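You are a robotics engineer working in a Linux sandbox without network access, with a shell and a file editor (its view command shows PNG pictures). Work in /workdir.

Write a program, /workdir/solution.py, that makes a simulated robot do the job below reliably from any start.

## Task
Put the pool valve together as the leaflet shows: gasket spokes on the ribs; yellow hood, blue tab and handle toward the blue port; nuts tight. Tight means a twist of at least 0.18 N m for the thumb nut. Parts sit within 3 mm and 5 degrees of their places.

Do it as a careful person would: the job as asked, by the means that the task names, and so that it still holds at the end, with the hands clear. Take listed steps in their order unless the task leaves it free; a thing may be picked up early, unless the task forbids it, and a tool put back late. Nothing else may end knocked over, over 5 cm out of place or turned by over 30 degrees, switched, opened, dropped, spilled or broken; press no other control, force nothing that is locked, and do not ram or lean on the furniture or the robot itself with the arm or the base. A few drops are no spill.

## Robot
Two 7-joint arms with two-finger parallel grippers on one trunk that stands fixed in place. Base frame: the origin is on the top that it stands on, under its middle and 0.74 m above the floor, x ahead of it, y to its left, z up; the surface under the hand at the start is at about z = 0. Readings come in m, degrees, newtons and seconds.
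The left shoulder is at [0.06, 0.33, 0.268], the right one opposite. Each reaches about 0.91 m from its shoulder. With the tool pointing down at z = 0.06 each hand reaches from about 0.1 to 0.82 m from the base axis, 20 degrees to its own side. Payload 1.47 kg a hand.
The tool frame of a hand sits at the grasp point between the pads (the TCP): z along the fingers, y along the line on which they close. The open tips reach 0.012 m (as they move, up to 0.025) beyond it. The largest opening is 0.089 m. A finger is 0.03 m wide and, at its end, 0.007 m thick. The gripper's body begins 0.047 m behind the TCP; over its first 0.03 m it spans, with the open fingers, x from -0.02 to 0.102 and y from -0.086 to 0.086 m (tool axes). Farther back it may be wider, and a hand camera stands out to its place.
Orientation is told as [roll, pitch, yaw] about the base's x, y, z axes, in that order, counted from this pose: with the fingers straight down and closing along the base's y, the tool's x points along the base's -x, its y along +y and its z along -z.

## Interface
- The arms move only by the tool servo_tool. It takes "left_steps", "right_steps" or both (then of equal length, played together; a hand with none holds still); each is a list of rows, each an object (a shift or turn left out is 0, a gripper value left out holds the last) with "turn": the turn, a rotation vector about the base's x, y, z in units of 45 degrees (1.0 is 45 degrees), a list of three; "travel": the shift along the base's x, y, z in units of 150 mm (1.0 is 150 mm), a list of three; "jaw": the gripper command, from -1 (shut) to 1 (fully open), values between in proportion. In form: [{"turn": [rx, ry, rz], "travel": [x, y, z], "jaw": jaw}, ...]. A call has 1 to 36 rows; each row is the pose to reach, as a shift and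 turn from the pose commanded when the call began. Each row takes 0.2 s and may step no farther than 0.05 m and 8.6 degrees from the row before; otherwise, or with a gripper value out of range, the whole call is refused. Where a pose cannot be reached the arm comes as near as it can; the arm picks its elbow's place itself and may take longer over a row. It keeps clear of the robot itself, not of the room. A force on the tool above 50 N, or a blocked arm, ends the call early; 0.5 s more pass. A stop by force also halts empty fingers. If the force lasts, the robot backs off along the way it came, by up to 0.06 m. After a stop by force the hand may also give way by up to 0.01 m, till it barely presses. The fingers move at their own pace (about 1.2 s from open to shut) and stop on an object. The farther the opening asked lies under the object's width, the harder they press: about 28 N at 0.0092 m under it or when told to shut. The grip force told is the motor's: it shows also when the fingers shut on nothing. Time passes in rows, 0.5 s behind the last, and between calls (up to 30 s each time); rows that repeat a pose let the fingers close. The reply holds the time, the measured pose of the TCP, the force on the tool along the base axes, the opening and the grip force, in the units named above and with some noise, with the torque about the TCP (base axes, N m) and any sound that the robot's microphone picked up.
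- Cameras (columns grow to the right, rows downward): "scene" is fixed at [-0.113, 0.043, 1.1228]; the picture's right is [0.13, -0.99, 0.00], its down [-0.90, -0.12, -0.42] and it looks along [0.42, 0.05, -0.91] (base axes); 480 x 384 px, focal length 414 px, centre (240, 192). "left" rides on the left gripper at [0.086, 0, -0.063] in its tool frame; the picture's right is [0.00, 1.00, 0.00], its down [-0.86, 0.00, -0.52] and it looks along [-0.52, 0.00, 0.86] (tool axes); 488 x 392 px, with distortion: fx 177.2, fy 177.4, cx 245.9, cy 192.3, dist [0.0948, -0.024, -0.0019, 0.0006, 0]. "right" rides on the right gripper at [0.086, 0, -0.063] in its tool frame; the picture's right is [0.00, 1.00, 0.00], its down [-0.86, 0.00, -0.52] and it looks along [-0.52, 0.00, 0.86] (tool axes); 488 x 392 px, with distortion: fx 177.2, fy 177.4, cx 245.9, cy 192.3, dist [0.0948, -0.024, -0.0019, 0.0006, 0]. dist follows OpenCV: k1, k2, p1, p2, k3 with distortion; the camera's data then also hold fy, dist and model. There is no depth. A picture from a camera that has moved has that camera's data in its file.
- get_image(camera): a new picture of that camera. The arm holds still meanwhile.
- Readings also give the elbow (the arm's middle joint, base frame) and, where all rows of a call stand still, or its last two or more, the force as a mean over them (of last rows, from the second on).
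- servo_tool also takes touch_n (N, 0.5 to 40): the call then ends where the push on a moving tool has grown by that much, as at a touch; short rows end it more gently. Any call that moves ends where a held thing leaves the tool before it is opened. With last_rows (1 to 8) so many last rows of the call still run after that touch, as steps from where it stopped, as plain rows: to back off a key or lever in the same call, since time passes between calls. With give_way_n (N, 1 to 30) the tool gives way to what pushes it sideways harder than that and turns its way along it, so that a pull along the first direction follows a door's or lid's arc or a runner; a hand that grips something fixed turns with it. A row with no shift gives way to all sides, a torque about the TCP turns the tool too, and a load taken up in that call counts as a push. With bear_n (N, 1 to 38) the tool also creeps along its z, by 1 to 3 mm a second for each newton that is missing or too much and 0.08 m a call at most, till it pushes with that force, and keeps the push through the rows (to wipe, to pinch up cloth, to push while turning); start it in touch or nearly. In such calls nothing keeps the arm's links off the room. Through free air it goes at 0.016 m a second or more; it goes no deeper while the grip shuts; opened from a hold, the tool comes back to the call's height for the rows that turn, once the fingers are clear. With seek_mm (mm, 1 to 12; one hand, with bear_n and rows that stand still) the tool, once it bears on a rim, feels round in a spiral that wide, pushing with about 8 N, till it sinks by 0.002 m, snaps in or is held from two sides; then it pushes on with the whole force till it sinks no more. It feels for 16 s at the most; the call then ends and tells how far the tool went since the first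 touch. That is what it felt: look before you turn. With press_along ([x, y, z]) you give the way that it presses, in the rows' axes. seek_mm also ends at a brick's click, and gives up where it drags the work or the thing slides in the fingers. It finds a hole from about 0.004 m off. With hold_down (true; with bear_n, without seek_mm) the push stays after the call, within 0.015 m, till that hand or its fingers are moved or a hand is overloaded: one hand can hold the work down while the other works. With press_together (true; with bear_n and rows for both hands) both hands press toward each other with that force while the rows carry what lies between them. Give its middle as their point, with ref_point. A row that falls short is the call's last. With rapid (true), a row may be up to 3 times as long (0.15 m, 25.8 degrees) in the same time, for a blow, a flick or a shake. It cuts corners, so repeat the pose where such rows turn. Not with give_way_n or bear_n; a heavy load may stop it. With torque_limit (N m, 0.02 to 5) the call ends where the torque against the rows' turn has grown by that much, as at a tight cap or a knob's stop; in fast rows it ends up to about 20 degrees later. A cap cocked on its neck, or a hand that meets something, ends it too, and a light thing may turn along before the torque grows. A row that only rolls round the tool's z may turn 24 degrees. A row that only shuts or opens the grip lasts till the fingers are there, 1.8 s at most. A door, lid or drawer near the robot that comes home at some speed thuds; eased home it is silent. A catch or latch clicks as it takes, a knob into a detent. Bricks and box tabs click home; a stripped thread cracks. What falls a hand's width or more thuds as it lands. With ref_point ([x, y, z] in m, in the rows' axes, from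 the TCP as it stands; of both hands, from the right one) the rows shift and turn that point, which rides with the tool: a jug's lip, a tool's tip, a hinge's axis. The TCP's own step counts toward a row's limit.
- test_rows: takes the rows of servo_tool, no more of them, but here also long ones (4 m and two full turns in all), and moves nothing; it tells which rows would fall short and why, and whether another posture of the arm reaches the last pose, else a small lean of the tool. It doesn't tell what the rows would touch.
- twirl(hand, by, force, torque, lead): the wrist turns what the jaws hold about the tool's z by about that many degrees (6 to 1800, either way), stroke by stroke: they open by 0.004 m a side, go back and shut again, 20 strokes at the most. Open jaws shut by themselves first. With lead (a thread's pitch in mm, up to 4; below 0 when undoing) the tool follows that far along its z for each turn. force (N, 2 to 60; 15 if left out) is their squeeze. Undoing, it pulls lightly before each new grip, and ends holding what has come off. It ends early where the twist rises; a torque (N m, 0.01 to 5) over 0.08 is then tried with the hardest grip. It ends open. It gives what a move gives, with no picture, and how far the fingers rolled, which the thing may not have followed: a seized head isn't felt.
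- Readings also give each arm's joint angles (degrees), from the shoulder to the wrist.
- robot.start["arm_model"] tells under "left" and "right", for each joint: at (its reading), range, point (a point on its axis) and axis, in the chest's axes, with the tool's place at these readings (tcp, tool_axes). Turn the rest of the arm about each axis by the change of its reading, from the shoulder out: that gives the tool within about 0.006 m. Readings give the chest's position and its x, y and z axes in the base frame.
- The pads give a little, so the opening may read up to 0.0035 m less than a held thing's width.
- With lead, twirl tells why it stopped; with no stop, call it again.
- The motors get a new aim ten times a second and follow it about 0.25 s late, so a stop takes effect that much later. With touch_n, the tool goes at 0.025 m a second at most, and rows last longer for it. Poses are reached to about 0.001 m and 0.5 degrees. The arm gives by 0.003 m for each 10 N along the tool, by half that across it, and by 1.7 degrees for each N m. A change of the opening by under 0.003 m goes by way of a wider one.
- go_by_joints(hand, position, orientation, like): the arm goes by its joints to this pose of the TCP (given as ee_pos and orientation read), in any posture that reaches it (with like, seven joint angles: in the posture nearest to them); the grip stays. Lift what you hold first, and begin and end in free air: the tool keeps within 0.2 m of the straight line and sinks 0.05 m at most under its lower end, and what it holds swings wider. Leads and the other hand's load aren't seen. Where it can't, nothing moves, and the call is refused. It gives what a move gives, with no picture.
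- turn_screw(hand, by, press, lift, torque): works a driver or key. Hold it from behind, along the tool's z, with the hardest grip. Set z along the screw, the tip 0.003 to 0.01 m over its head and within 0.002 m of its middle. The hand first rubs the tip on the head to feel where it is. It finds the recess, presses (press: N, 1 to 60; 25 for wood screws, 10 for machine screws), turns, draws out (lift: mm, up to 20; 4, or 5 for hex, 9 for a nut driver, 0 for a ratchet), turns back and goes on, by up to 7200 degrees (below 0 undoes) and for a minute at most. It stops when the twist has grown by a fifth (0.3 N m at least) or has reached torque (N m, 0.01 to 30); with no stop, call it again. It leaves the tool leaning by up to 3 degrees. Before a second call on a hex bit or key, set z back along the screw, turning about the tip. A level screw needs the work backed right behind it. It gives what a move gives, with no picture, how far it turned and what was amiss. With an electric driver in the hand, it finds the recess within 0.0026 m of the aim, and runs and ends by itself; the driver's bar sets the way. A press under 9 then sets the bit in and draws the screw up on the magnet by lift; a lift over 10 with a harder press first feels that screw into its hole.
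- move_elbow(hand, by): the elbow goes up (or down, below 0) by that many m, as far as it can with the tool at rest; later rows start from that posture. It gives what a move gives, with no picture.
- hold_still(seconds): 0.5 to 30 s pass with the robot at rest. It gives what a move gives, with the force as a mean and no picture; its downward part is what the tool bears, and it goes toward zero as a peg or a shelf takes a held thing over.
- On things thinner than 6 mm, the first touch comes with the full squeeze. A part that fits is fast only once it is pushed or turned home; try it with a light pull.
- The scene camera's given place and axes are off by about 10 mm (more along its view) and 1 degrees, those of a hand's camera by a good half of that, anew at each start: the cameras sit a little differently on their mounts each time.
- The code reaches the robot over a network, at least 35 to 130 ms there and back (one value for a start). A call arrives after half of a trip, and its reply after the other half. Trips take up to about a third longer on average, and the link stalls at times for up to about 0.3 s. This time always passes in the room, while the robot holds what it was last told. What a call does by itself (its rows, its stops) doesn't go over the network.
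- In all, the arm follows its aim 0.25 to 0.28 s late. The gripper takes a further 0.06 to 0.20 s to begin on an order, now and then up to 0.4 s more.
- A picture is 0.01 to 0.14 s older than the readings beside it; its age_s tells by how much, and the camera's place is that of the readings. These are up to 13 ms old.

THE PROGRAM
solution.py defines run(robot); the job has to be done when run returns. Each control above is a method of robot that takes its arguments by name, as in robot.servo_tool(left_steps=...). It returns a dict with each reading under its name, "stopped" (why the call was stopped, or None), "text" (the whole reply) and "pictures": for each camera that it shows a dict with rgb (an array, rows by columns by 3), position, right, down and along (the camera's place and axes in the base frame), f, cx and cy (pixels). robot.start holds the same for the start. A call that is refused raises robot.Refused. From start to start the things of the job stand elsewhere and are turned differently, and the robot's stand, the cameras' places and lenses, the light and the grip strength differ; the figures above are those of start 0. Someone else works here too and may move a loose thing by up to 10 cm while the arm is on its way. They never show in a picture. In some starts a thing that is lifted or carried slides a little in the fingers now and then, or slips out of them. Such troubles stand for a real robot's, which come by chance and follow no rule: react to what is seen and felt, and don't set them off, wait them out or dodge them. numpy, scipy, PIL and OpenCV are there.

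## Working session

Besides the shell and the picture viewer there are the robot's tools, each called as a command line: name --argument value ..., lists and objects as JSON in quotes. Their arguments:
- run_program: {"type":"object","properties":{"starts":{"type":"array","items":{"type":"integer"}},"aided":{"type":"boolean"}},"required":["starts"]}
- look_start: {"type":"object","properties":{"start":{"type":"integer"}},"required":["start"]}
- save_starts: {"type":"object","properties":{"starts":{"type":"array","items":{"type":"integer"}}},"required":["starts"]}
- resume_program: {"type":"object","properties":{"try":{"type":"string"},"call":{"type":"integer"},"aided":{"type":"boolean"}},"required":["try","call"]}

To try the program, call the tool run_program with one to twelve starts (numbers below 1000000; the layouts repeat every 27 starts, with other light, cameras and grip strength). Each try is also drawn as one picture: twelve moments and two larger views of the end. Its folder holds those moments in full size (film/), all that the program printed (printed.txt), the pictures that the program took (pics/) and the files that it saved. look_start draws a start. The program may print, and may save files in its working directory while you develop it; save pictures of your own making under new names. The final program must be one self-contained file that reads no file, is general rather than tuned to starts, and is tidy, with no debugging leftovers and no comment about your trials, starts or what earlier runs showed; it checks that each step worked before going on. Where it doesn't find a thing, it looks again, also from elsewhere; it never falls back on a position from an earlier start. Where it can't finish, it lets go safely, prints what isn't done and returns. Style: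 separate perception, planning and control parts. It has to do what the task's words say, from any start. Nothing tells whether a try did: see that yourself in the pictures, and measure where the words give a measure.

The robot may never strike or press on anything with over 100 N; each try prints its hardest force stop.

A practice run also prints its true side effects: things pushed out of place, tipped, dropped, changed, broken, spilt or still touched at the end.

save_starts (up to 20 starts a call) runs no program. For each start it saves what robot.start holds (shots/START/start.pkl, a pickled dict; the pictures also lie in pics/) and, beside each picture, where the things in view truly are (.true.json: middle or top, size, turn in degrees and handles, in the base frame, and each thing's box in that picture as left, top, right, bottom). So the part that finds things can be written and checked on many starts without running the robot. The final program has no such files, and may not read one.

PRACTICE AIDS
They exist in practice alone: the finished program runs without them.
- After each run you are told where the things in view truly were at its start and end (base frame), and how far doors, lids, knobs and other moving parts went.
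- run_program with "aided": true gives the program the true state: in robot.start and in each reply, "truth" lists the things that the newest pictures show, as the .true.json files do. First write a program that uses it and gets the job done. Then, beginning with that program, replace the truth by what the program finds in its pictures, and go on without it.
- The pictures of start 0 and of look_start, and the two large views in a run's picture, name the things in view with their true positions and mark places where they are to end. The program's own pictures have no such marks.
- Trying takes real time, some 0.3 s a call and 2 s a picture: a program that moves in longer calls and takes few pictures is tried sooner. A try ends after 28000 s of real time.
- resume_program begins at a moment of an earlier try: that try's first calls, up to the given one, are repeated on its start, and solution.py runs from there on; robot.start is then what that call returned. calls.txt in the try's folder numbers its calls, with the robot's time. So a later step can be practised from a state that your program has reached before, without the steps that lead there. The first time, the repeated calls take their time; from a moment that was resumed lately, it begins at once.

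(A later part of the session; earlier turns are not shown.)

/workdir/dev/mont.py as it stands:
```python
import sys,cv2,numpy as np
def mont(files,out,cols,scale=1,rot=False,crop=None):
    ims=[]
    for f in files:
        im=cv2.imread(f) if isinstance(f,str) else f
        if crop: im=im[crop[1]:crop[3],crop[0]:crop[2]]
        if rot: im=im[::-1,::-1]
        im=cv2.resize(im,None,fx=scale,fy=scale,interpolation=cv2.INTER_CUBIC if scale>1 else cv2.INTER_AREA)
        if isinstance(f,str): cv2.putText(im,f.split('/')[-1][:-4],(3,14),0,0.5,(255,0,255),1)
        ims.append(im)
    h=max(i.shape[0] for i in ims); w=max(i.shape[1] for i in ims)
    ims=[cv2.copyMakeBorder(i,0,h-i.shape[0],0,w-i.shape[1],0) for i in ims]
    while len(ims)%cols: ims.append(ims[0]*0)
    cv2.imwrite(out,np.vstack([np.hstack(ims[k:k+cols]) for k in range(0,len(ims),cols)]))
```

```bash
cd /workdir && cat src/i_workplace.py src/e_scene.py
```

```text
# ======================================================================================
# Control: both arms, and looking about
# ======================================================================================


class Unfinished(Exception):
    """The job cannot go on."""


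class Workplace:
    """Moves the arms among the things, and keeps the scene up to date."""

    def __init__(self, robot):
        self.robot = robot
        self.arms = [Arm(robot, side) for side in ("left", "right")]
        self.scene = Scene([arm.linkage.shoulder for arm in self.arms])

    def other(self, arm):
        return self.arms[arm is self.arms[0]]

    def station(self, arm, heading, radius=0.4, height=0.3):
        """A pose on a circle round the arm's base, looking back toward it; the upper arm stands nearly upright."""
        heading *= arm.outward
        return facing((*(arm.linkage.shoulder[:2] + polar(radius, heading)), height), heading + 180, 5)

    def parking(self, arm):
        """A pose so high that the other arm can work underneath."""
        return self.station(arm, 10, 0.34, 0.56)

    def obstacles(self, arm, *without):
        """What an arm has to keep clear of, apart from the other arm's moving links."""
        own, other = (upright(*each.linkage.shoulder[:2]) for each in (arm, self.other(arm)))
        return self.scene.solids(*without) + self.scene.walls + [(OWN_COLUMN, own), (OTHER_COLUMN, other)]

    def planner(self, arm, *without):
        """A planner for one arm, with the other one parked."""
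        other = self.other(arm)
        parked = self.parking(other)
        cloud = arm_cloud(other.linkage, other.linkage.solve([parked])[0][0], parked, FULL_GAP)
        return Planner(arm.linkage, self.obstacles(arm, *without) + [cloud], self.scene.table, arm.shortfalls)

    def routes(self, thing, seat):
        return Routes({arm: self.planner(arm, thing) for arm in self.arms}, thing, seat)

    def travel(self, arm, goal, alone=True):
        """Swings a hand to a pose in free air; if it is to work alone, the other arm parks first."""
        other = self.other(arm)
        if alone:
            self.park(other)
        obstacles = self.obstacles(arm, arm.held) + [arm_cloud(other.linkage, other.joints, other.tool, other.gap)]
        load = arm.grip.tool.inv(arm.held.kind.shape.corners) if arm.held else np.zeros((0, 3))
        gap = arm.gap if arm.held else max(arm.gap, (arm.jaw + 1) / 2 * FULL_GAP)
        way = way_between(arm.linkage, arm.tool, goal, gap, load, obstacles)
        if way is None or goal.tilt < 110 or hand_clearances([goal], gap, obstacles)[0] < 0:
            arm.shortfalls.append(goal)
            raise Setback(f"the {arm.side} arm has no clear way")
        if arm.linkage.winding(arm.joints, arm.tool) > (2 if arm.held else 1):
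            height = 0.3 if arm.held else 0.25
            if arm.move(raised(way[0], height)) and arm.go_by_joints(raised(way[-2], height)):
                way = way[-2:]
        arm.move(*way, speed=0.24)
        note("travel", arm.side, goal, np.round(arm.tool.apart(goal), 4), arm.joints.round(), arm.linkage.solve([goal])[0][0].round(), arm.stopped)
        shift, turn = arm.tool.apart(goal)
        if shift > 0.008 or turn > 4:
            arm.shortfalls.append(goal)
            raise Setback(f"the {arm.side} arm did not get to its pose")

    def park(self, arm):
        if arm.tool.apart(self.parking(arm))[0] > 0.03:
            self.travel(arm, self.parking(arm), alone=False)

    def look_from(self, arm, poses):
        """A list with the view from the easiest of some poses; empty if the arm gets to none."""
        pose = self.planner(arm).best_look(poses)
        if pose is None:
            return []
        arm.aim_fingers(FULL_GAP)
        try:
            self.travel(arm, pose)
        except Setback:
            return []
        return [arm.look()]

    def sweep(self):
        """Views of the whole table; each hand goes outward only as far as it has seen the table reach."""
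        views = []
        for arm in sorted(self.arms, key=lambda arm: arm.outward * arm.tool.p[1]):
            own = [View(self.robot.start["pictures"][arm.side], arm.camera, arm.tool, arm.gap)]
            for heading in (-30, 5, 40):
                station = self.station(arm, heading)
                if heading < 0 or self.scene.table.inside(station(CAMERA.p)) > 0.12:
                    with suppress(Setback):
                        self.travel(arm, station, alone=False)
                    own.append(arm.look())
                    arm.camera.find_mount(own)
                    arm.camera.learn_tint(own)
                    self.scene.table = Table(views + own, self.scene.solids())
            views += own
            with suppress(Setback):
                self.park(arm)
        self.scene.fence_in()
        return views

    def circle(self, arm, centre):
        """Near views of a place from four sides."""
        out = centre - arm.linkage.shoulder
        heading, views = np.degrees(np.arctan2(out[1], out[0])) + 180, []
        for turn, pitch in ((135, 0), (45, -15), (-45, 10), (-135, 25))[::int(arm.outward)]:
            views += self.look_from(arm, [aimed_at(centre, 0.19, heading + turn * share, tip)
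                                          for share in (1, 1.15) for tip in (pitch, 15, 30)])
        return views

    def look_over(self, place, distance):
        """Views of a place from two sides, by the nearer arm if it can get there."""
        for arm in sorted(self.arms, key=lambda arm: np.linalg.norm(place - arm.linkage.shoulder)):
            out = place - arm.linkage.shoulder
            heading, views = np.degrees(np.arctan2(out[1], out[0])) + 180, []
            for side in (-1, 1):
                views += self.look_from(arm, [aimed_at(place, distance, heading + side * turn, pitch)
                                              for pitch in (10, -10, 25) for turn in (60, 30, 100)])
            if views:
                return views
        return []

    def find(self, name, near=()):
        """Looks for a missing thing round the places `near`, then round the valve, all over the table and on the valve."""
        scene, kind, best = self.scene, KINDS[name], (FAINT, None)
        low, high = scene.table.span
        spread = [np.array([x, y, 0.0]) for x in (0.45, 0.2) for y in np.linspace(low + 0.2, high - 0.2, 5)]
        known = [*near, *(body.pose.p for body in scene.all("body"))]
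        spread.sort(key=lambda place: np.linalg.norm(place - known[0]) if known else 0)
        for place in known + spread + [body.middle for body in scene.all("body")]:
            views = self.look_over(np.array([*place[:2], 0.06 * scene.over_valve(place)]), 0.26)
            rating, pose = max(scene.sightings(views, kind, place), key=by_score, default=(0, None))
            note("find", name, place, rating, pose)
            if rating > FAINTEST:
                thing = Thing(kind, pose)
                closer = self.look_over(thing.middle, 0.16 + kind.shape.radius / 2) if rating < kind.sure else []
                if closer:
                    rating = scene.track(thing, *closer) * scene.trust(kind, thing.pose)
                best = max(best, (rating, thing), key=by_score)
            if best[0] > 0.8 * kind.sure:
                break
        if best[1] is None:
            raise Unfinished(f"the {name} is nowhere to be seen")
        scene.things.append(best[1])

    def survey(self):
        """Finds the valve body, sets the cameras right by it, and finds the parts."""
        scene, views = self.scene, self.sweep()
        scene.take_stock(views, ("leaflet", "body"))
        for name in scene.missing(("leaflet", "body")):
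            self.find(name)
        scene.refit_leaflet(views)
        for _ in range(3):
            centre = scene.one("body").pose((0, 0, 0.07))
            close = [view for arm in self.arms[::-1] for view in self.circle(arm, centre)]
            support = scene.calibrate(close)
            note("calibrated", support, scene.one("body").pose)
            if support > 0.28:
                break
        views += close
        scene.refit_leaflet(views)
        scene.table = Table(views, scene.solids())
        scene.take_stock(views)

    def close_in(self, arm, thing, grip):
        """Looks at a thing from beside and from over its grip; False if it turns out to lie otherwise than supposed."""
        over = drawn_back(thing.pose @ grip.tool, HOVER)
        j7 = arm.linkage.solve([over])[0][0, 6]
        views = self.look_from(arm, [over @ upright(0, 0, -0.01, -turn * np.sign(j7 + 1e-6))
                                     for turn in (80, 55, -80, -55) if abs(abs(j7) - turn) < 165])
        if hand_clearances([over], FULL_GAP, self.obstacles(arm))[0] > 0.004:
            arm.aim_fingers(FULL_GAP)
        else:
            arm.set_fingers(grip.opening)
        self.travel(arm, over)
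        if self.scene.track(thing, *views, arm.look()) < FAINT:
            thing.astray = True
            raise Setback(f"the {thing.kind.name} is not where it was seen")
        shift, turn = over.apart(drawn_back(thing.pose @ grip.tool, HOVER))
        return shift < 0.015 and turn < 10 and np.isfinite(self.planner(arm, thing).pick_costs(thing, [grip])[0])

    def regard(self, arm, *helpers, way=-Z):
        """Corrects by a look how the held thing sits in the fingers; gives the share of its edges that were found."""
        views = [looker.look() for looker in (arm, *helpers)]
        support = self.scene.refit_held(arm.held, arm.grip.point, views, way)
        arm.grip.tool = arm.held.pose.inv @ arm.tool
        return support

    def judge(self, views, thing, seat, *limits):
        """Whether the views show a part on its seat; if not, notes where it seems to be."""
        rating, pose = self.scene.finder(views, thing).sight(thing.kind, thing.pose, stiffness((2, 2, 3, 2, 2, 5)), THOROUGH)
        note("INSPECT", thing.kind.name, rating, pose, np.multiply(seat.miss(pose), (1e3, 1)), len(views))
        good = rating > FAINTEST and seat.fits(pose, *limits)
        if not good and len(views) > 1:
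            thing.pose = thing.kind.canonical(pose)
        return good

    def inspect(self, arm, thing, seat):
        """Whether a part sits on its seat; where the first look leaves doubt, a second one decides."""
        arm.set_fingers(FULL_GAP)
        views = [arm.look()]
        if self.judge(views, thing, seat, 0.003, 2.5):
            return True
        views += self.look_from(arm, [facing((*seat.pose.p[:2], 0.2), arm.tool.yaw + 180 + turn)
                                      for turn in (90, -90, 60, -60, 130, -130)])
        return self.judge(views, thing, seat)

# ======================================================================================
# Perception: what is where
# ======================================================================================

STOCK = {"leaflet": 1, "body": 1, "cover": 1, "rotor": 1, "gasket": 1, "handle": 1, "nut": 4, "washer": 1, "spring": 1, "pin": 1}
LOOK_ALIKES = (("leaflet",), ("body",), ("cover",), ("rotor",), ("gasket",), ("handle",), ("nut",), ("washer", "spring", "pin"))
LARGE_PARTS = ("gasket", "rotor", "cover", "handle")
FAINT, FAINTEST = 0.3, 0.21
VALVE_FLOORS = (0.058, 0.068, 0.085)


class Thing:
    """A thing at its last known pose, with the near views that show it there.

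    `misses` lists the tool poses at which the fingers failed to take it, `doubts` counts the signs
    that it is not held as supposed, and `returns` how often it was put down again for that.
    """

    def __init__(self, kind, pose):
        self.kind, self.pose, self.views, self.misses = kind, kind.canonical(pose), [], []
        self.placed, self.astray, self.doubts, self.returns = False, False, 0, 0

    @property
    def corners(self):
        return self.pose(self.kind.shape.corners)

    @property
    def middle(self):
        return self.pose(self.kind.shape.middle)


class Scene:
    """The things found so far, each where it was last seen."""

    def __init__(self, shoulders):
        self.fixtures = [(POLE, Pose())] + [(ARM_BASE, upright(*shoulder[:2])) for shoulder in shoulders]
        self.things, self.mistakes, self.walls, self.table = [], [], [], None

    def all(self, name):
        return [thing for thing in self.things if thing.kind.name == name]

    def one(self, name):
        return self.all(name)[0]

    def missing(self, names=STOCK):
        return [name for name in names if len(self.all(name)) < STOCK[name]]

    def loose(self, name=None):
        return [thing for thing in self.things if not thing.placed and thing.kind.name not in ("body", "leaflet")
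                and name in (None, thing.kind.name)]

    def riders(self, thing):
        """The small loose things that lie on top of a large one."""
        def rides(other):
            around = other.middle + other.kind.shape.radius * np.c_[PROBES[::10], np.zeros(50)] * 0.7
            below = np.vstack([around - depth * Z for depth in (0.004, 0.008, 0.012, 0.016)])
            higher = thing.pose.inv(other.middle)[2] > 0.002 and thing.pose.tilt < 45
            return higher and thing.kind.shape.distance(thing.pose.inv(below)).min() < 0

        return [other for other in self.loose() if other.kind.shape.small and not thing.kind.shape.small and rides(other)]

    def neighbours(self, thing):
        """The loose things that leave no room for a finger beside a thing."""
        return [other for other in self.loose() if other is not thing
                and other.kind.shape.distance(other.pose.inv(thing.corners)).min() < 0.02]

    def over_valve(self, place, margin=0.0):
        return any(np.linalg.norm((place - body.pose.p)[:2]) < 0.09 + margin for body in self.all("body"))

    def solids(self, *without):
        return self.fixtures + [(thing.kind.shape, thing.pose) for thing in self.things if thing not in without]

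    def fence_in(self):
        """Sets bounds at the table's two ends, beyond which other furniture may stand."""
        low, high = self.table.span
        self.walls = [(WALL, upright(0, high)), (WALL, upright(0, low, yaw=180))]

    def finder(self, views, *without):
        return Finder(views, self.solids(*without), self.table)

    def take_stock(self, views, names=STOCK, box=WORK_AREA):
        """Adds those of the missing things that the views show."""
        for group in LOOK_ALIKES:
            sightings = [(rating, Thing(KINDS[name], pose)) for name in self.missing(names) if name in group
                         for rating, pose in self.finder(views).search(KINDS[name], box, STOCK[name] - len(self.all(name)))]
            for rating, thing in sorted(sightings, key=by_score, reverse=True):
                taken = any(np.linalg.norm(thing.middle - other.middle) < 0.02 for other in self.things
                            if other.kind.name in group)
                if rating > FAINT and not taken and self.missing([thing.kind.name]):
                    note("stock", thing.kind.name, round(rating, 2), thing.pose)
                    self.things.append(thing)

    def trust(self, kind, pose):
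        """Less than 1 where such a thing was supposed before and then not found, and 0 where one is fitted or cannot be."""
        middle = pose(kind.shape.middle)
        fitted = any(thing.placed and np.linalg.norm(middle - thing.middle) < 0.025 for thing in self.all(kind.name))
        if fitted or any(np.linalg.norm((middle - at.p)[:2]) < 0.09 for _, at in self.fixtures):
            return 0.0
        return 0.8 ** sum(wrong is kind and np.linalg.norm(middle - at) < 0.015 for wrong, at in self.mistakes)

    def sightings(self, views, kind, place):
        """(rating, pose) of things of a kind round a place: on the table, up on the valve, or fallen against something."""
        found = self.finder(views).search(kind, square(place, 0.2)) if views else []
        if views and self.over_valve(place, 0.04) and place[2] > RESTS_TOP:
            box = square(self.one("body").pose.p, 0.1)
            found += [(rating * ramp(rating, 0.3, 0.65), pose) for floor in VALVE_FLOORS
                      for rating, pose in self.finder(views).search(kind, box, 1, floor) if self.over_valve(pose(kind.shape.middle))]
        if views and kind.name in LARGE_PARTS and all(rating < kind.sure for rating, _ in found):
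            others = [(thing.kind.shape, thing.pose) for thing in self.loose() + self.all("leaflet") if not thing.kind.shape.small]
            rating, pose = self.finder(views).fallen(kind, square(place, 0.24), others)
            found.append((rating * ramp(rating, 0.45, 0.65), pose))
        return [(rating * self.trust(kind, pose), pose) for rating, pose in found]

    def track(self, thing, *views):
        """Finds a thing, and what it lies on, anew with further near views; gives the rating.

        If the newest view alone shows it better elsewhere, it was moved after the others were taken.
        """
        kind, eye = thing.kind, views[-1].eye.p
        thing.views = thing.views[-2:] + list(views)
        for bearer in [other for other in self.loose() if thing in self.riders(other)]:
            self.track(bearer, *views)
            bearer.views = []
        rating, pose = self.finder(thing.views, thing).follow(kind, thing.pose)
        for fresh in (list(views), [views[-1]]):
            if rating < kind.sure + 0.1 and len(fresh) < len(thing.views):
                newer, moved = self.finder(fresh, thing).follow(kind, thing.pose)
                aside = np.cross(moved(kind.shape.middle) - thing.middle, unit(thing.middle - eye))
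                if newer > rating + 0.1 and np.linalg.norm(aside) > 0.008:
                    rating, pose, thing.views = newer, moved, fresh
        note("  track", kind.name, rating, pose, len(thing.views))
        if rating > FAINT:
            thing.pose = kind.canonical(pose)
        return rating

    def refit_held(self, thing, pinch, views, way):
        """Places anew a thing that the first view's hand holds at its point `pinch`; gives the share of edges found.

        It may have slid or swung, and the cover may have spun. One view tells a small thing's distance
        poorly, so its shift is taken to lie mostly along `way`.
        """
        shape, pivot, closing = thing.kind.shape, thing.pose(pinch), views[0].tool.R[:, 1]
        across = unit(np.cross(closing, way))
        axes = np.c_[across, closing, np.cross(across, closing)]

        def best(guesses, slack):
            return max((fit(shape, guess, views, stiffness(slack, axes), self.solids(thing), THOROUGH) for guess in guesses),
                       key=itemgetter(1))

        snug = (0.5, 0.3, 2, 0.7, 0.3 if shape is PIN else 2, 0.7)
        pose, support = best([thing.pose], snug)
        slid, firmer = best([thing.pose.shifted(-slide * MM * Z).turned(rotation(closing, swing), pivot)
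                             for slide, swing in ((0, 0), (5, 0), (10, 0), (2, -10), (2, 10))], (4, 0.3, 4, 1, 8, 1))
        note("  before", thing.kind.name, thing.pose)
        note("  regard", thing.kind.name, pose, support)
        note("   loose", thing.kind.name, slid, firmer)
        pose = slid if firmer > 1.2 * support else pose
        if shape is COVER:
            spun, spun_support = best([pose @ upright(0, 0, 0, turn) for turn in range(-12, 13, 2)], snug)
            note("    spun", thing.kind.name, spun, spun_support)
            pose, firmer = (spun, spun_support) if spun.apart(pose)[1] > 2 else (pose, firmer)
        if shape.small and len(views) == 1:
            sight = unit(pose(shape.middle) - views[0].eye.p)
            weighted = (sight @ axes * (16, 16, 1)) @ axes.T
            pose = pose.shifted(sight * np.clip(weighted @ (pivot - pose(pinch)) / (weighted @ sight), -3 * MM, 3 * MM))
        note("   final", thing.kind.name, pose)
        thing.pose = pose
        return max(support, firmer)

    def forget(self, thing):
        self.things.remove(thing)
        self.mistakes.append((thing.kind, thing.middle))

    def refit_leaflet(self, views):
        """Places the leaflet anew, erring toward the work; its panels look alike, so its whole length is scanned."""
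        leaflet = self.one("leaflet")
        finder, pose = self.finder(views, leaflet), upright(*leaflet.pose.p[:2], 0, leaflet.pose.yaw)
        pose = max((pose @ Pose(along * X) for along in np.linspace(-0.2, 0.2, 27)),
                   key=lambda slid: finder.agreement(leaflet.kind, slid)[0])
        near = finder.nearest(LEAFLET, pose.p, 6)
        guess = near.best_shift(leaflet.kind, pose, 0.02)[1]
        pose = near.sight(leaflet.kind, guess, stiffness((15, 15, 0.1, 0.05, 0.05, 5)), (6, 4, 2.5, 1.5))[1]
        leaflet.pose = pose.shifted(-0.004 * pose.R[:, 1])

    def calibrate(self, views):
        """Fits the valve body and the cameras' mounts together; gives the share of edges found."""
        body, cameras = self.one("body"), list({id(view.camera): view.camera for view in views}.values())
        body.pose, support = fit(BODY, upright(*body.pose.p[:2], 0, body.pose.yaw), views,
                                 stiffness((10, 10, 0.02, 0.01, 0.01, 5)), self.solids(body), FROM_AFAR, cameras)
        return support
```

```bash
cd /workdir && cat src/h_arm.py; cat dev/t104.py; cat dev/t102.py; cat dev/t9.py
```

```text
# ======================================================================================
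# Control: one arm
# ======================================================================================


class Setback(Exception):
    """A step went wrong in a way that a fresh look and another try may mend."""


def spaced(start, waypoints, speed):
    """Poses for the rows of a move through waypoints, gentle at both ends; speed is in m/s."""
    poses = [start] + list(waypoints)
    costs = [max(np.linalg.norm(b.p - a.p) / (0.2 * speed), np.linalg.norm(turn_between(a.R, b.R)) / 8.2, 1e-6)
             for a, b in zip(poses, poses[1:])]
    marks = np.r_[0, np.cumsum(costs)]
    paces = np.ones(int(np.ceil(marks[-1])) + (marks[-1] > 2))
    paces[[0, -1]] = 0.5
    times = np.minimum(np.cumsum(paces) / paces.sum() * marks[-1], marks[-1])
    p, R = stack(poses)
    places = np.stack([np.interp(times, marks, axis) for axis in p.T], 1)
    return [Pose(*pose) for pose in zip(places, Slerp(marks, Rotation.from_matrix(R))(times).as_matrix())]


class Arm:
    """One arm with its gripper and camera, its latest readings and what it holds."""

    def __init__(self, robot, side):
        self.robot, self.side, self.camera, self.jaw = robot, side, Camera(), 1.0
        chest = Pose(robot.start["chest position"], np.array(robot.start["chest axes"]).T)
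        self.linkage = Linkage(robot.start["arm_model"][side], chest)
        self.outward = np.sign(self.linkage.shoulder[1])
        self.held, self.grip, self.shortfalls = None, None, []
        self.read(robot.start)

    def read(self, reply):
        reading = {name[len(self.side) + 1:]: value for name, value in reply.items() if name.startswith(self.side + "_")}
        self.tool = Pose(reading["ee_pos"], Rotation.from_euler("xyz", reading["orientation"], True).as_matrix() @ DOWN)
        self.gap, self.joints = max(reading["finger_gap"], 0.0), np.array(reading["joint angles"])
        self.force = np.array(reading.get("mean force", reading["contact_force"]))
        self.torque, self.stopped, self.text = np.array(reading["torque"]), reply["stopped"], reply["text"]
        if self.held:
            self.held.pose = self.tool @ self.grip.tool.inv
            if self.gap < max(0.5 * self.grip.width, self.grip.width - 0.009) or reading["gripper_force"] < 5:
                thing, self.held = self.held, None
                thing.astray = True
                raise Setback(f"the {thing.kind.name} slipped out of the fingers")
        return not self.stopped

    def play(self, poses, **options):
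        """Runs rows to these poses, counted from where the tool is; False if something stopped them."""
        origin = self.tool
        while poses:
            turns = np.array([turn_between(origin.R, pose.R) for pose in poses[:36]])
            count = int(np.cumprod(np.linalg.norm(turns, axis=1) < 170).sum())
            rows = [{"travel": ((pose.p - origin.p) / 0.15).tolist(), "turn": (turn / 45).tolist(), "jaw": self.jaw}
                    for pose, turn in zip(poses[:count], turns)]
            if not self.read(self.robot.servo_tool(**{self.side + "_steps": rows}, **options)):
                return False
            origin, poses = poses[count - 1], poses[count:]
            if poses and self.tool.apart(origin)[0] > 0.01:
                return False
        return True

    def move(self, *waypoints, speed=0.2, **options):
        return self.play(spaced(self.tool, waypoints, speed), **options)

    def trimmed(self, stroke):
        """The part of a stroke that the robot says it can do; the hand stands at its middle."""
        halves = []
        for way in (1, -1):
            rows = [{"turn": [0, 0, way * turn / 45]} for turn in range(8, stroke.span // 2 + 8, 8)]
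            short = re.search(r"fall short: row (\d+)", self.robot.test_rows(**{self.side + "_steps": rows})["text"])
            halves.append(8 * int(short[1]) - 16 if short else stroke.span // 2)
        if sum(halves) < SHORTEST_STROKE:
            self.shortfalls.append(self.tool)
            raise Setback(f"the {self.side} hand has no room to turn")
        return Stroke(stroke.cost, stroke.at(stroke.span / 2 - halves[0]), sum(halves))

    def roll(self, stroke, to, gap, **options):
        """Sets the fingers, then goes round a stud to so many degrees along a stroke; False if something stopped it."""
        self.aim_fingers(gap)
        degrees, shift = to - stroke.progress(self.tool), 0.6 * (stroke.at(to).p - self.tool.p)
        pace = 23 if stroke.start.tilt > 179 else 8.2
        rows = [{"travel": (share * shift / 0.15).tolist(), "turn": [0, 0, float(-share * degrees / 45)], "jaw": self.jaw}
                for share in np.linspace(0, 1, max(int(abs(degrees) / pace) + 2, 6))[:36]]
        return self.read(self.robot.servo_tool(**{self.side + "_steps": rows}, **options))

    def settle(self, pose, way=Z):
        """Corrects what is left of the way to a pose; an error along `way` counts less."""
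        for _ in range(4):
            off = pose.p - self.tool.p
            if np.linalg.norm(off - 0.5 * (off @ way) * way) > 0.7 * MM or self.tool.apart(pose)[1] > 0.5:
                self.move(pose, speed=0.05)
        note("  settled", self.tool.p - pose.p, turn_between(pose.R, self.tool.R))

    def go_by_joints(self, pose):
        """Goes to a pose in the usual posture; False if the robot cannot."""
        angles, joints = Rotation.from_matrix(pose.R @ DOWN).as_euler("xyz", True), self.linkage.solve([pose])[0][0]
        try:
            return self.read(self.robot.go_by_joints(
                hand=self.side, position=pose.p.tolist(), orientation=angles.tolist(), like=joints.tolist()))
        except self.robot.Refused:
            return False

    def aim_fingers(self, gap):
        """Sets the opening that the fingers take during the next rows."""
        self.jaw = float(np.clip(2 * gap / FULL_GAP - 1, -1, 1))

    def set_fingers(self, gap):
        self.aim_fingers(gap)
        return self.play([self.tool])

    def clasp(self, thing, grip):
        """Shuts the fingers on a thing, which they centre between them; False if it is not there."""
        self.set_fingers(0.0)
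        note("  clasp", thing.kind.name, self.gap, grip.width, self.force)
        width = max(self.gap, 7 * MM) if grip.makeshift else grip.width
        if not -4.5 * MM < self.gap - width < 1.8 * MM:
            return False
        holds = thing.pose.inv @ self.tool
        self.held = thing
        self.grip = Grip(holds @ Pose(Y * holds.inv(grip.point)[1]), grip.point, width, grip.opening,
                         clearance=-MM, makeshift=grip.makeshift)
        return True

    def let_go(self):
        self.held = None
        self.set_fingers(self.grip.opening)

    def rest(self, seconds=0.5):
        self.read(self.robot.hold_still(seconds=seconds))

    def look(self):
        self.rest()
        return View(self.robot.get_image(camera=self.side)["pictures"][self.side], self.camera, self.tool, self.gap)
exec(open('/workdir/dev/t102.py').read().split("if __name__")[0])
def terr(v,kind,pose):
    T=v.truth; T=T.get('things',[]) if isinstance(T,dict) else T
    c=[t for t in T if t['name'].split()[-1]==kind.name]
    if not c: return ''
    m=pose(kind.shape.middle); t=min(c,key=lambda t:np.linalg.norm(t['centre']-m)); return 'err %s true t%.0f'%(np.round((m-t['centre'])*1e3,1),t['tilt'])
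C=[('035_start153','washer',(140,143),[(146,149),(222,225)],[]),('035_start158','washer',(112,115),[],[(118,121)]),
   ('035_start162','spring',(140,143),[(233,236),(253,256),(261,264)],[(146,149),(152,155),(170,173),(239,242)]),
   ('035_start165','spring',(142,145),[(148,151),(236,239)],[(242,245)]),('035_start158','spring',(157,160),[(164,167),(237,240)],[])]
if __name__=='__main__':
  for run,name,first,others,tracks in C:
    F,V,L=case(run,first); sc=F.scene; k=KINDS[name]; sc.things.remove(sc.one(name)); body=sc.one('body')
    best=None
    for pics in [first]+others:
        V=[view_at(F,L,n) for n in pics]; t=time.time()
        r,p=max(sc.sightings(V,k,body.middle),key=by_score,default=(0,Pose())); print(run,name,pics,'%.2f'%r,ps(p),terr(V[1],k,p),'%.1fs'%(time.time()-t))
        best=best or p
    th=Thing(k,best); sc.things.append(th)
    for pics in tracks:
        V=[view_at(F,L,n) for n in pics]; th.views=[]; LOUD[0]=False; r=sc.track(th,*V); LOUD[0]=True; print('    track',pics,'%.2f'%r,ps(th.pose),terr(V[1],k,th.pose))
    seat=[s for s in seats_on(body.pose) if s.kind is k][0]
    t=time.time(); print('    pick',F.place.routes(th,seat).best_pick({a:0 for a in F.arms}) is not None,'%.1fs'%(time.time()-t))
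exec(open('/workdir/dev/eng.py').read())
import os
def case(run,pics):
    calls=sorted(int(f.split('_')[-1][:-4]) for f in glob.glob(f'/workdir/runs/{run}/state_*.pkl'))
    F,L=state(run,max(c for c in calls if c<pics[0]))
    return F,[view_at(F,L,n) for n in pics],L
def crop(v,centre,half,img=None,size=380):
    px=v.project(centre[None])[0]; h=int(half*177/np.linalg.norm(v.eye.p-centre)*1.1)
    im=v.image[...,::-1] if img is None else img
    c=cv2.getRectSubPix(np.ascontiguousarray(im,np.float32),(2*h,2*h),(float(px[0]),float(px[1])))
    c=cv2.resize(c,(size,size),interpolation=cv2.INTER_CUBIC).clip(0,255).astype(np.uint8)
    return c if c.ndim==3 else cv2.cvtColor(c,cv2.COLOR_GRAY2BGR)
CASES=[('035_start153',(140,143)),('035_start158',(112,115)),('035_start162',(140,143)),('035_start165',(142,145)),('035_start158',(157,160)),('035_start162',(146,149))]
if __name__=='__main__':
    ims=[]
    for run,pics in CASES:
        F,V,L=case(run,pics); c=F.scene.one('body').pose((0,0,0.08))
        ims+=[crop(v,c,0.095) for v in V]
    mont(ims,'/workdir/o.png',4)
from eng import *
import sys
LOUD[0]=False
def fake(n):
    S=pickle.load(open(f'/workdir/shots/{n}/start.pkl','rb'))
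    class R: start=S
    F=Fitter(R); sc=F.scene; T=all_truth(n)
    B=json.load(open('/workdir/dev/bodies.json')).get(str(n))
    if not B: return None
    sc.things.append(Thing(KINDS['body'],upright(B[0],B[1],0,-90)))
    wood=np.zeros(table_grid(WORK_AREA,MAP_STEP).shape[:2],bool); G=table_grid(WORK_AREA,MAP_STEP)
    for t in T:
        k=NAMES.get(t['name']); c=np.array(t['centre'])
        if not k:
            loc=(G-c)@rotation(Z,t['yaw']); wood|=(abs(loc[...,0])<t['size'][0]/2)&(abs(loc[...,1])<t['size'][1]/2); continue
        Rm=rotation(Z,t['yaw'])
        if k=='rotor': Rm=rotation((1,n%3-1,0),t['tilt'])@Rm
        if k=='handle': Rm=Rm@(ON_SIDE if n%2 else ON_SIDE.T) if t['tilt']>60 else Rm@rotation(Y,-t['tilt'])
        if k=='pin': Rm=Rm@ON_SIDE
        if k=='leaflet': Rm=Rm
        sc.things.append(Thing(KINDS[k],Pose(c-Rm@KINDS[k].shape.middle,Rm)))
    tb=sc.table=Table.__new__(Table); lo,hi=B[1]-0.66,B[1]+0.66; tb.span=(max(lo,-0.84),min(hi,0.84))
    tb.sides=ConvexHull([(0,tb.span[0]),(0,tb.span[1]),(0.74,tb.span[0]),(0.74,tb.span[1])]).equations
    tb.rest_distances=tb.clutter_distances=distance_map(wood)
    sc.fence_in(); return F
if __name__=='__main__':
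  for n in [int(a) for a in sys.argv[1:]] or range(27):
    F=fake(n)
    if not F: print(n,'no body'); continue
    sc=F.scene; out=[]; t0=time.time()
    for seat in seats_on(sc.one('body').pose):
        L=sc.loose(seat.kind.name)
        if not L: out.append(seat.kind.name[:3]+':?'); continue
        th=min(L,key=lambda t:np.linalg.norm(t.middle-seat.pose.p)); t1=time.time()
        rid=sc.riders(th)
        r=F.place.routes(th,seat); p=r.best_pick({a:0 for a in F.arms})
        if p is None: s='NONE'
        else:
            leg=r.next_leg(*p); tool=th.pose@p[1].tool
            s='%s%s%.0f/%.1f'%(p[0].side[0],'' if leg.seat else 'H' if leg.taken else 'T',180-tool.tilt,leg.cost)
        out.append('%s:%s%s%s'%(seat.kind.name[:3],s,'+rider' if rid else '','(%.0fs)'%(time.time()-t1) if time.time()-t1>2 else ''))
        th.pose=seat.pose; th.placed=True
    print(n,' '.join(out),flush=True)
```

```bash
cd /workdir && grep -n -E "choose|SETBACK|DROP|find|clasp" runs/037_start185/notes.txt | cut -c1-230 | tail -50; cat dev/eng.py | head -80; cat dev/x_many.py
```

```text
117: 244.3 choose nut (412.4 -164.9 5.8 y51.6 t50.1) to_seat 5.34 right (421.0 -171.7 37.6 y141.6 t174.9) | err [-0.5  0.   0.3] true y-145 t47
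123: 253.6 choose nut (419.4 -169.5 0.5 y-0.0 t0.5) to_seat 0.2997 right (419.3 -169.3 30.0 y40.0 t179.5) | err [ 1.4 -0.4 -2. ] true y-145 t47
129: 268.1 choose nut (412.5 -165.0 5.6 y51.6 t48.7) to_seat 5.071 right (420.5 -171.4 37.7 y141.6 t176.3) | err [-0.5 -0.   0.2] true y-145 t47
137: 291.1   clasp nut 0.024 0.0252 [-0.26 -0.06  0.28] 
151: 307.4 choose nut (573.1 -306.0 0.4 y0.0 t0.3) to_seat 0.1861 right (573.1 -306.1 29.9 y-0.0 t179.7) | err [ 0.1  2.  -0.1] true y-32 t0
159: 326.3   clasp nut 0.0251 0.0252 [-0.13 -0.02  0.24] 
161: 332.4 SETBACK let go on purpose 
166: 340.7 find nut [ 0.4804 -0.0966  0.1865] 0.6477 (396.9 -167.0 2.8 y0.4 t0.9) | err [ 2.   1.1 -1.7] true y-111 t152
167: 340.7 choose nut (396.9 -167.0 2.8 y0.0 t0.9) to_seat 1.44 right (399.3 -164.4 33.8 y50.1 t172.2) | err [ 2.   1.1 -1.7] true y-111 t152
176: 360.0   clasp nut 0.0239 0.0252 [ 0.21 -0.44  0.59] 
178: 364.5 SETBACK let go on purpose 
183: 376.1 find nut [ 0.399  -0.1651  0.0888] 0.4685 (362.4 -87.5 13.6 y45.5 t90.1) | err [ 4.4 -2.5  4.6] true y-57 t180
192: 394.3 find nut [ 0.34   -0.0001 -0.    ] 0.1652 (437.3 -193.3 13.0 y112.8 t91.4) | err [ 81.2 -99.    3.8] true y-57 t180
198: 408.2 find nut [ 0.45  -0.232  0.   ] 0.5675 (367.3 -94.7 -0.7 y4.8 t0.5) | err [ 3.3 -3.7 -1.2] true y-57 t180
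199: 408.2 choose nut (367.3 -94.7 0.1 y-0.0 t0.5) to_table_unturned 5.82 right (378.9 -99.0 30.8 y-20.0 t140.0) | err [ 3.3 -3.7 -0.4] true y-57 t180
205: 421.6 choose nut (327.1 -411.4 0.6 y-0.0 t1.3) to_seat 1.002 right (326.6 -411.8 30.1 y-20.0 t178.7) | err [2.  1.5 0.1] true y69 t0
213: 440.0   clasp nut 0.0259 0.0252 [-0.01 -0.02 -0.19] 
227: 457.2 choose nut (317.5 -482.5 1.0 y-0.0 t1.0) to_seat 1.009 right (317.2 -482.9 30.5 y-30.0 t179.0) | err [2.4 1.4 0.5] true y-90 t0
235: 476.2   clasp nut 0.0242 0.0252 [-0.3   0.08  0.5 ] 
237: 482.5 SETBACK let go on purpose 
242: 490.8 find nut [ 0.4591 -0.2925  0.1885] 0.7538 (531.8 -464.0 0.0 y-0.2 t1.0) | err [-0.  -1.1 -3.5] true y152 t90
243: 490.8 choose nut (531.8 -464.0 0.1 y0.0 t1.0) to_seat 0.1631 right (532.3 -464.2 29.6 y-20.0 t179.0) | err [-0.  -1.1 -3.4] true y152 t90
249: 499.9 choose nut (536.4 -454.7 12.5 y-25.4 t89.3) to_seat 5.374 right (528.6 -471.2 33.8 y64.6 t152.7) | err [0.7 0.6 0.6] true y152 t90
257: 519.2   clasp nut 0.0242 0.0252 [-0.09  0.3  -0.06] 
259: 525.6 SETBACK let go on purpose 
264: 536.4 find nut [ 0.4638 -0.0974  0.1739] 0.5433 (399.9 -88.1 12.3 y-134.4 t89.6) | err [ 3.8 -5.1  1.3] true y-103 t47
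270: 551.6 choose nut (391.8 -82.0 0.4 y0.0 t1.2) to_seat 3.881 right (399.1 -86.4 33.8 y-29.8 t150.9) | err [ 2.  -5.1 -2.1] true y-103 t47
278: 580.8   clasp nut 0.0151 0.0252 [ 0.01 -1.73  4.75] 
279: 584.8 SETBACK the fingers missed the nut 
280: 587.9 choose nut (391.9 -81.3 0.4 y0.0 t2.7) to_seat 5.379 right (399.6 -85.5 33.7 y-18.8 t150.5) | err [ 1.9 -4.7 -2.2] true y-103 t47
286: 595.3 choose nut (393.2 -76.3 14.5 y-7.3 t89.2) to_table_unturned 5.321 left (400.0 -88.2 36.3 y-20.0 t160.0) | err [ 4.1 -2.7  2.6] true y156 t90
295: 626.3   clasp nut 0.0171 0.02099 [ 0.21 -0.04 -0.01] 
303: 638.1 choose nut (215.8 -84.5 13.7 y-43.2 t89.6) table 2.247 left (210.1 -90.6 30.9 y-43.2 t179.6) | err [  4.   -5.7 -54.2] true y126 t90
311: 669.3   clasp nut 0.017 0.017 [ 0.12 -0.06  0.  ] 
312: 670.8 SETBACK the nut slipped out of the fingers 
318: 687.5 find nut [ 0.2059 -0.0852  0.0706] 0.5845 (219.0 -102.3 0.0 y-1.1 t0.6) | err [-0.9 -1.2 -3.5] true y129 t90
324: 703.4 choose nut (227.0 -94.9 13.1 y-48.8 t91.6) table 2.537 left (220.2 -100.8 29.9 y-48.8 t178.4) | err [0.6 0.5 0.8] true y129 t90
333: 745.3   clasp nut 0.0174 0.017 [-0.08 -0.1   0.23] 
340: 755.6 choose nut (216.1 -115.6 12.6 y-60.4 t90.0) table 2.077 left (208.7 -119.8 29.7 y-60.4 t180.0) | err [ -2.3   1.2 -57.4] true y121 t90
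348: 785.2   clasp nut 0.0169 0.017 [-0.14 -0.19 -0.1 ] 
355: 795.0 choose nut (216.9 -115.3 12.7 y-59.8 t90.3) table 2.084 left (209.5 -119.6 29.7 y-59.8 t179.7) | err [ -1.5  -0.6 -57.4] true y120 t90
363: 824.1   clasp nut 0.0168 0.017 [-0.06  0.16 -0.01] 
370: 833.8 choose nut (217.8 -116.2 12.8 y-60.1 t90.0) table 2.078 left (210.4 -120.5 29.9 y-60.1 t180.0) | err [  1.5  -0.4 -56.2] true y120 t90
378: 864.5   clasp nut 0.0172 0.017 [0.02 0.07 0.14] 
385: 874.3 choose nut (217.4 -115.7 13.0 y-59.8 t90.2) table 2.081 left (210.0 -120.0 30.1 y-59.8 t179.8) | err [  1.1  -0.  -56. ] true y119 t90
393: 900.9   clasp nut 0.0171 0.017 [ 0.09 -0.05  0.21] 
400: 910.6 choose nut (216.7 -116.2 12.9 y-59.9 t90.0) table 2.078 left (209.4 -120.4 30.0 y-59.9 t180.0) | err [ -1.6   0.6 -58.1] true y120 t90
408: 940.5   clasp nut 0.0173 0.017 [-0.14  0.09 -0.15] 
415: 950.2 choose nut (218.5 -116.1 12.6 y-59.9 t89.8) table 2.081 left (211.2 -120.3 29.7 y-59.9 t179.8) | err [  1.2  -1.3 -56.4] true y119 t90
423: 977.7   clasp nut 0.0168 0.017 [ 0.   -0.11  0.11] 
import glob,json,sys,time,pickle
sys.path.append('/workdir/dev')
for _f in sorted(glob.glob('/workdir/src/[a-z]_*.py')): exec(compile(open(_f).read(),_f,'exec'))
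from mont import mont
np.set_printoptions(suppress=True,linewidth=200,precision=2)
def tp(r,s): return Pose(r[s+'_ee_pos'],Rotation.from_euler('xyz',r[s+'_orientation'],degrees=True).as_matrix()@np.diag([-1,1,-1]))
def ps(p): return '(%.1f %.1f %.1f y%.1f t%.1f)'%(*(p.p*1e3),p.yaw,p.tilt)
def overlay(v,items,scale=5,pad=12,box=None,gamma=0.8,rot=True,screens=(),dot=14):
    T=[Trace(s,p,v,screens,2) for s,p in items]; px=np.vstack([t.pixels for t in T]+[np.zeros((0,2))])
    if box is None:
        if not len(px): return np.zeros((50,50,3),np.uint8)
        box=[*np.maximum(px.min(0)-pad,0).astype(int),*np.minimum(px.max(0)+pad,v.size).astype(int)]
    im=(255*(v.image[box[1]:box[3],box[0]:box[2],::-1]/255)**gamma).astype(np.uint8)
    if scale>50: scale=scale/max(im.shape)
    im=cv2.resize(im,None,fx=scale,fy=scale,interpolation=cv2.INTER_CUBIC)
    for p in px:
        q=((p-box[:2]+0.5)*scale-0.5); cv2.circle(im,tuple((q*16).astype(int)),dot,(0,255,0),-1,cv2.LINE_AA,4)
    return im[::-1,::-1].copy() if rot else im
FULL=[0,0,488,392]
NAMES={'spoked gasket':'gasket','valve rotor':'rotor','thrust washer':'washer','valve spring':'spring','valve cover':'cover','thumb nut':'nut','valve handle':'handle','handle pin':'pin','leaflet':'leaflet'}
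def truth(n):
    T={}
    for f in glob.glob(f'/workdir/shots/{n}/pics/*.true.json'):
        for t in json.load(open(f))['things']: T[t['name'],tuple(t['centre'])]=t
    return list(T.values())
def note(*a):
    def f(a):
        if isinstance(a,Pose): return ps(a)
        if isinstance(a,(float,np.floating)): return '%.4g'%a
        if isinstance(a,np.ndarray): return np.array2string(a,precision=4 if np.abs(a).max(initial=0)<1 else 2,suppress_small=True,max_line_width=300)
        return str(a)
    if LOUD[0]: print(*[f(x) for x in a],flush=True)
LOUD=[True]
def load(run):
    f=open(glob.glob(f'/workdir/runs/{run}*/log.pkl')[0],'rb'); L=[]
    while True:
        try: L.append(pickle.load(f))
        except EOFError: return L
def all_truth(n):
    T={}
    for m in (n%27,n%27+27):
        for t in truth(m): T.setdefault((t['name'],tuple(np.round(t['centre'],2))),t)
    return list(T.values())
def compare(scene,n):
    T=all_truth(n); out=[]
    for th in scene.things:
        c=[t for t in T if NAMES.get(t['name'])==th.kind.name]
        if c:
            t=min(c,key=lambda t:np.linalg.norm(t['centre']-th.middle)); out.append('%s %.0f/%.0f'%(th.kind.name[:4],1e3*np.linalg.norm(t['centre']-th.middle),th.pose.tilt-t['tilt']))
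    return ' '.join(out)+' MISSING '+str(scene.missing())
def state(run,call):
    """A Fitter with the saved state, its arms as after that call, and the log."""
    L=load(run); S=pickle.load(open(glob.glob(f'/workdir/runs/{run}*/state_{call}.pkl')[0],'rb'))
    class R: start=dict(L[0][2],arm_model=S['model'])
    F=Fitter(R); sc=F.scene
    for n,p,Rm,placed in S['things']:
        t=Thing(KINDS[n],Pose(p,Rm)); t.placed=placed; sc.things.append(t)
    sc.table=Table.__new__(Table); vars(sc.table).update(S['table']); sc.fence_in()
    for a,(p,Rm,tint) in zip(F.place.arms,S['cams']): a.camera.mount,a.camera.table_tint=Pose(p,Rm),tint
    return F,L
def view_at(F,L,n,first=0):
    nm,kw,r=L[n-first]; a=F.place.arms[kw['camera']=='right']; a.read(L[n-first-1][2])
    v=View(r['pictures'][a.side],a.camera,a.tool,a.gap); v.truth=r.get('truth'); return v
def pic_views(run):
    """Views of a try without a log, by picture number; and a Fitter."""
    S=pickle.load(open('/workdir/shots/%d/start.pkl'%(int(run.split('start')[1])%27),'rb'))
    class R: start=S
    F=Fitter(R); V={}
    for f in sorted(glob.glob(f'/workdir/runs/{run}/pics/*.png')):
        if 'scene' in f: continue
        n=int(f.split('/')[-1][:3]); j=json.load(open(f[:-4]+'.json')); j['rgb']=cv2.imread(f)[...,::-1]
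        a=F.arms['right' in f.split('/')[-1]]
        Rm=Rotation.from_matrix(np.c_[j['right'],j['down'],j['along']]).as_matrix()
        V[n if n else -1-('right' in f)]=View(j,a.camera,Pose(j['position'],Rm)@CAMERA.inv,FULL_GAP)
    return F,V
def offline_survey(F,V,sweep,close):
    sc=F.scene
    for a in F.arms:
        own=[V[n] for n in sweep if V[n].camera is a.camera]; a.camera.find_mount(own); a.camera.learn_tint(own)
    views=[V[n] for n in sweep]; sc.table=Table(views,sc.solids()); sc.fence_in(); sc.take_stock(views,('leaflet','body')); sc.refit_leaflet(views)

# ---- practice: let parts fall often and anywhere, with only some of the seats to fill ----
_seats_on = seats_on
_assemble_unfilled = Fitter.unfilled
Fitter.unfilled = lambda F: [s for s in _assemble_unfilled(F) if s.kind.name in ONLY]
Fitter.tighten = lambda F, nut, seat: min(F.arms, key=lambda a: np.linalg.norm(a.tool.p - seat.pose.p))
_inspect0 = Workplace.inspect
Workplace.inspect = lambda W, arm, thing, seat: seat.kind.name == 'nut' or _inspect0(W, arm, thing, seat)
MOST_TURNS = 60
_travel = Workplace.travel
def _travel_dropping(W, arm, goal, alone=True):
    if not hasattr(W, '_rng'):
        W._rng = np.random.default_rng(int(abs(W.robot.start['left_ee_pos'][0]) * 1e4) + int(abs(W.robot.start['right_ee_pos'][1]) * 1e4) + SALT)
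        W._todo = list(DROPS); W._since = {}
    thing = arm.held
    if thing and thing.kind.name in W._todo and W.scene.over_valve(goal.p, 0.02) and not W.scene.over_valve(thing.middle) \
            and W._since.get(thing.kind.name, 0) < len(W.scene.all(thing.kind.name)) - len(W.scene.loose(thing.kind.name)) + PER_SEAT:
        name = thing.kind.name; W._todo.remove(name)
        W._since[name] = W._since.get(name, 0) + 1 / (2 if name == 'nut' else 1) * 1.0
        W.park(W.other(arm)); other = W.other(arm)
        obstacles = W.obstacles(arm, thing) + [arm_cloud(other.linkage, other.joints, other.tool, other.gap)]
        way = way_between(arm.linkage, arm.tool, goal, arm.gap, arm.grip.tool.inv(thing.kind.shape.corners), obstacles)
        centre, far = W.scene.one('body').pose.p, W._rng.uniform(*RADII) + 0.5 * thing.kind.shape.radius
        if way:
            fine = spaced(arm.tool, way, 0.03)
            k = next((i for i, t in enumerate(fine) if np.linalg.norm(((t @ arm.grip.tool.inv)(thing.kind.shape.middle) - centre)[:2]) < far), len(fine) - 1)
            arm.move(*fine[:k + 1][::-3][::-1], speed=0.24)
            if TILT and not W.scene.over_valve(thing.middle, 0.07) and arm.tool.tilt > 160:
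                arm.move(arm.tool.shifted(0.02 * Z).turned(rotation((*polar(1, W._rng.uniform(0, 360)), 0), W._rng.uniform(0, TILT))))
            note('FAULT drop', name, thing.pose, far)
            arm.held, thing.astray = None, True
            arm.set_fingers(arm.gap + 0.012)
            raise Setback('let go on purpose')
    _travel(W, arm, goal, alone)
Workplace.travel = _travel_dropping
```

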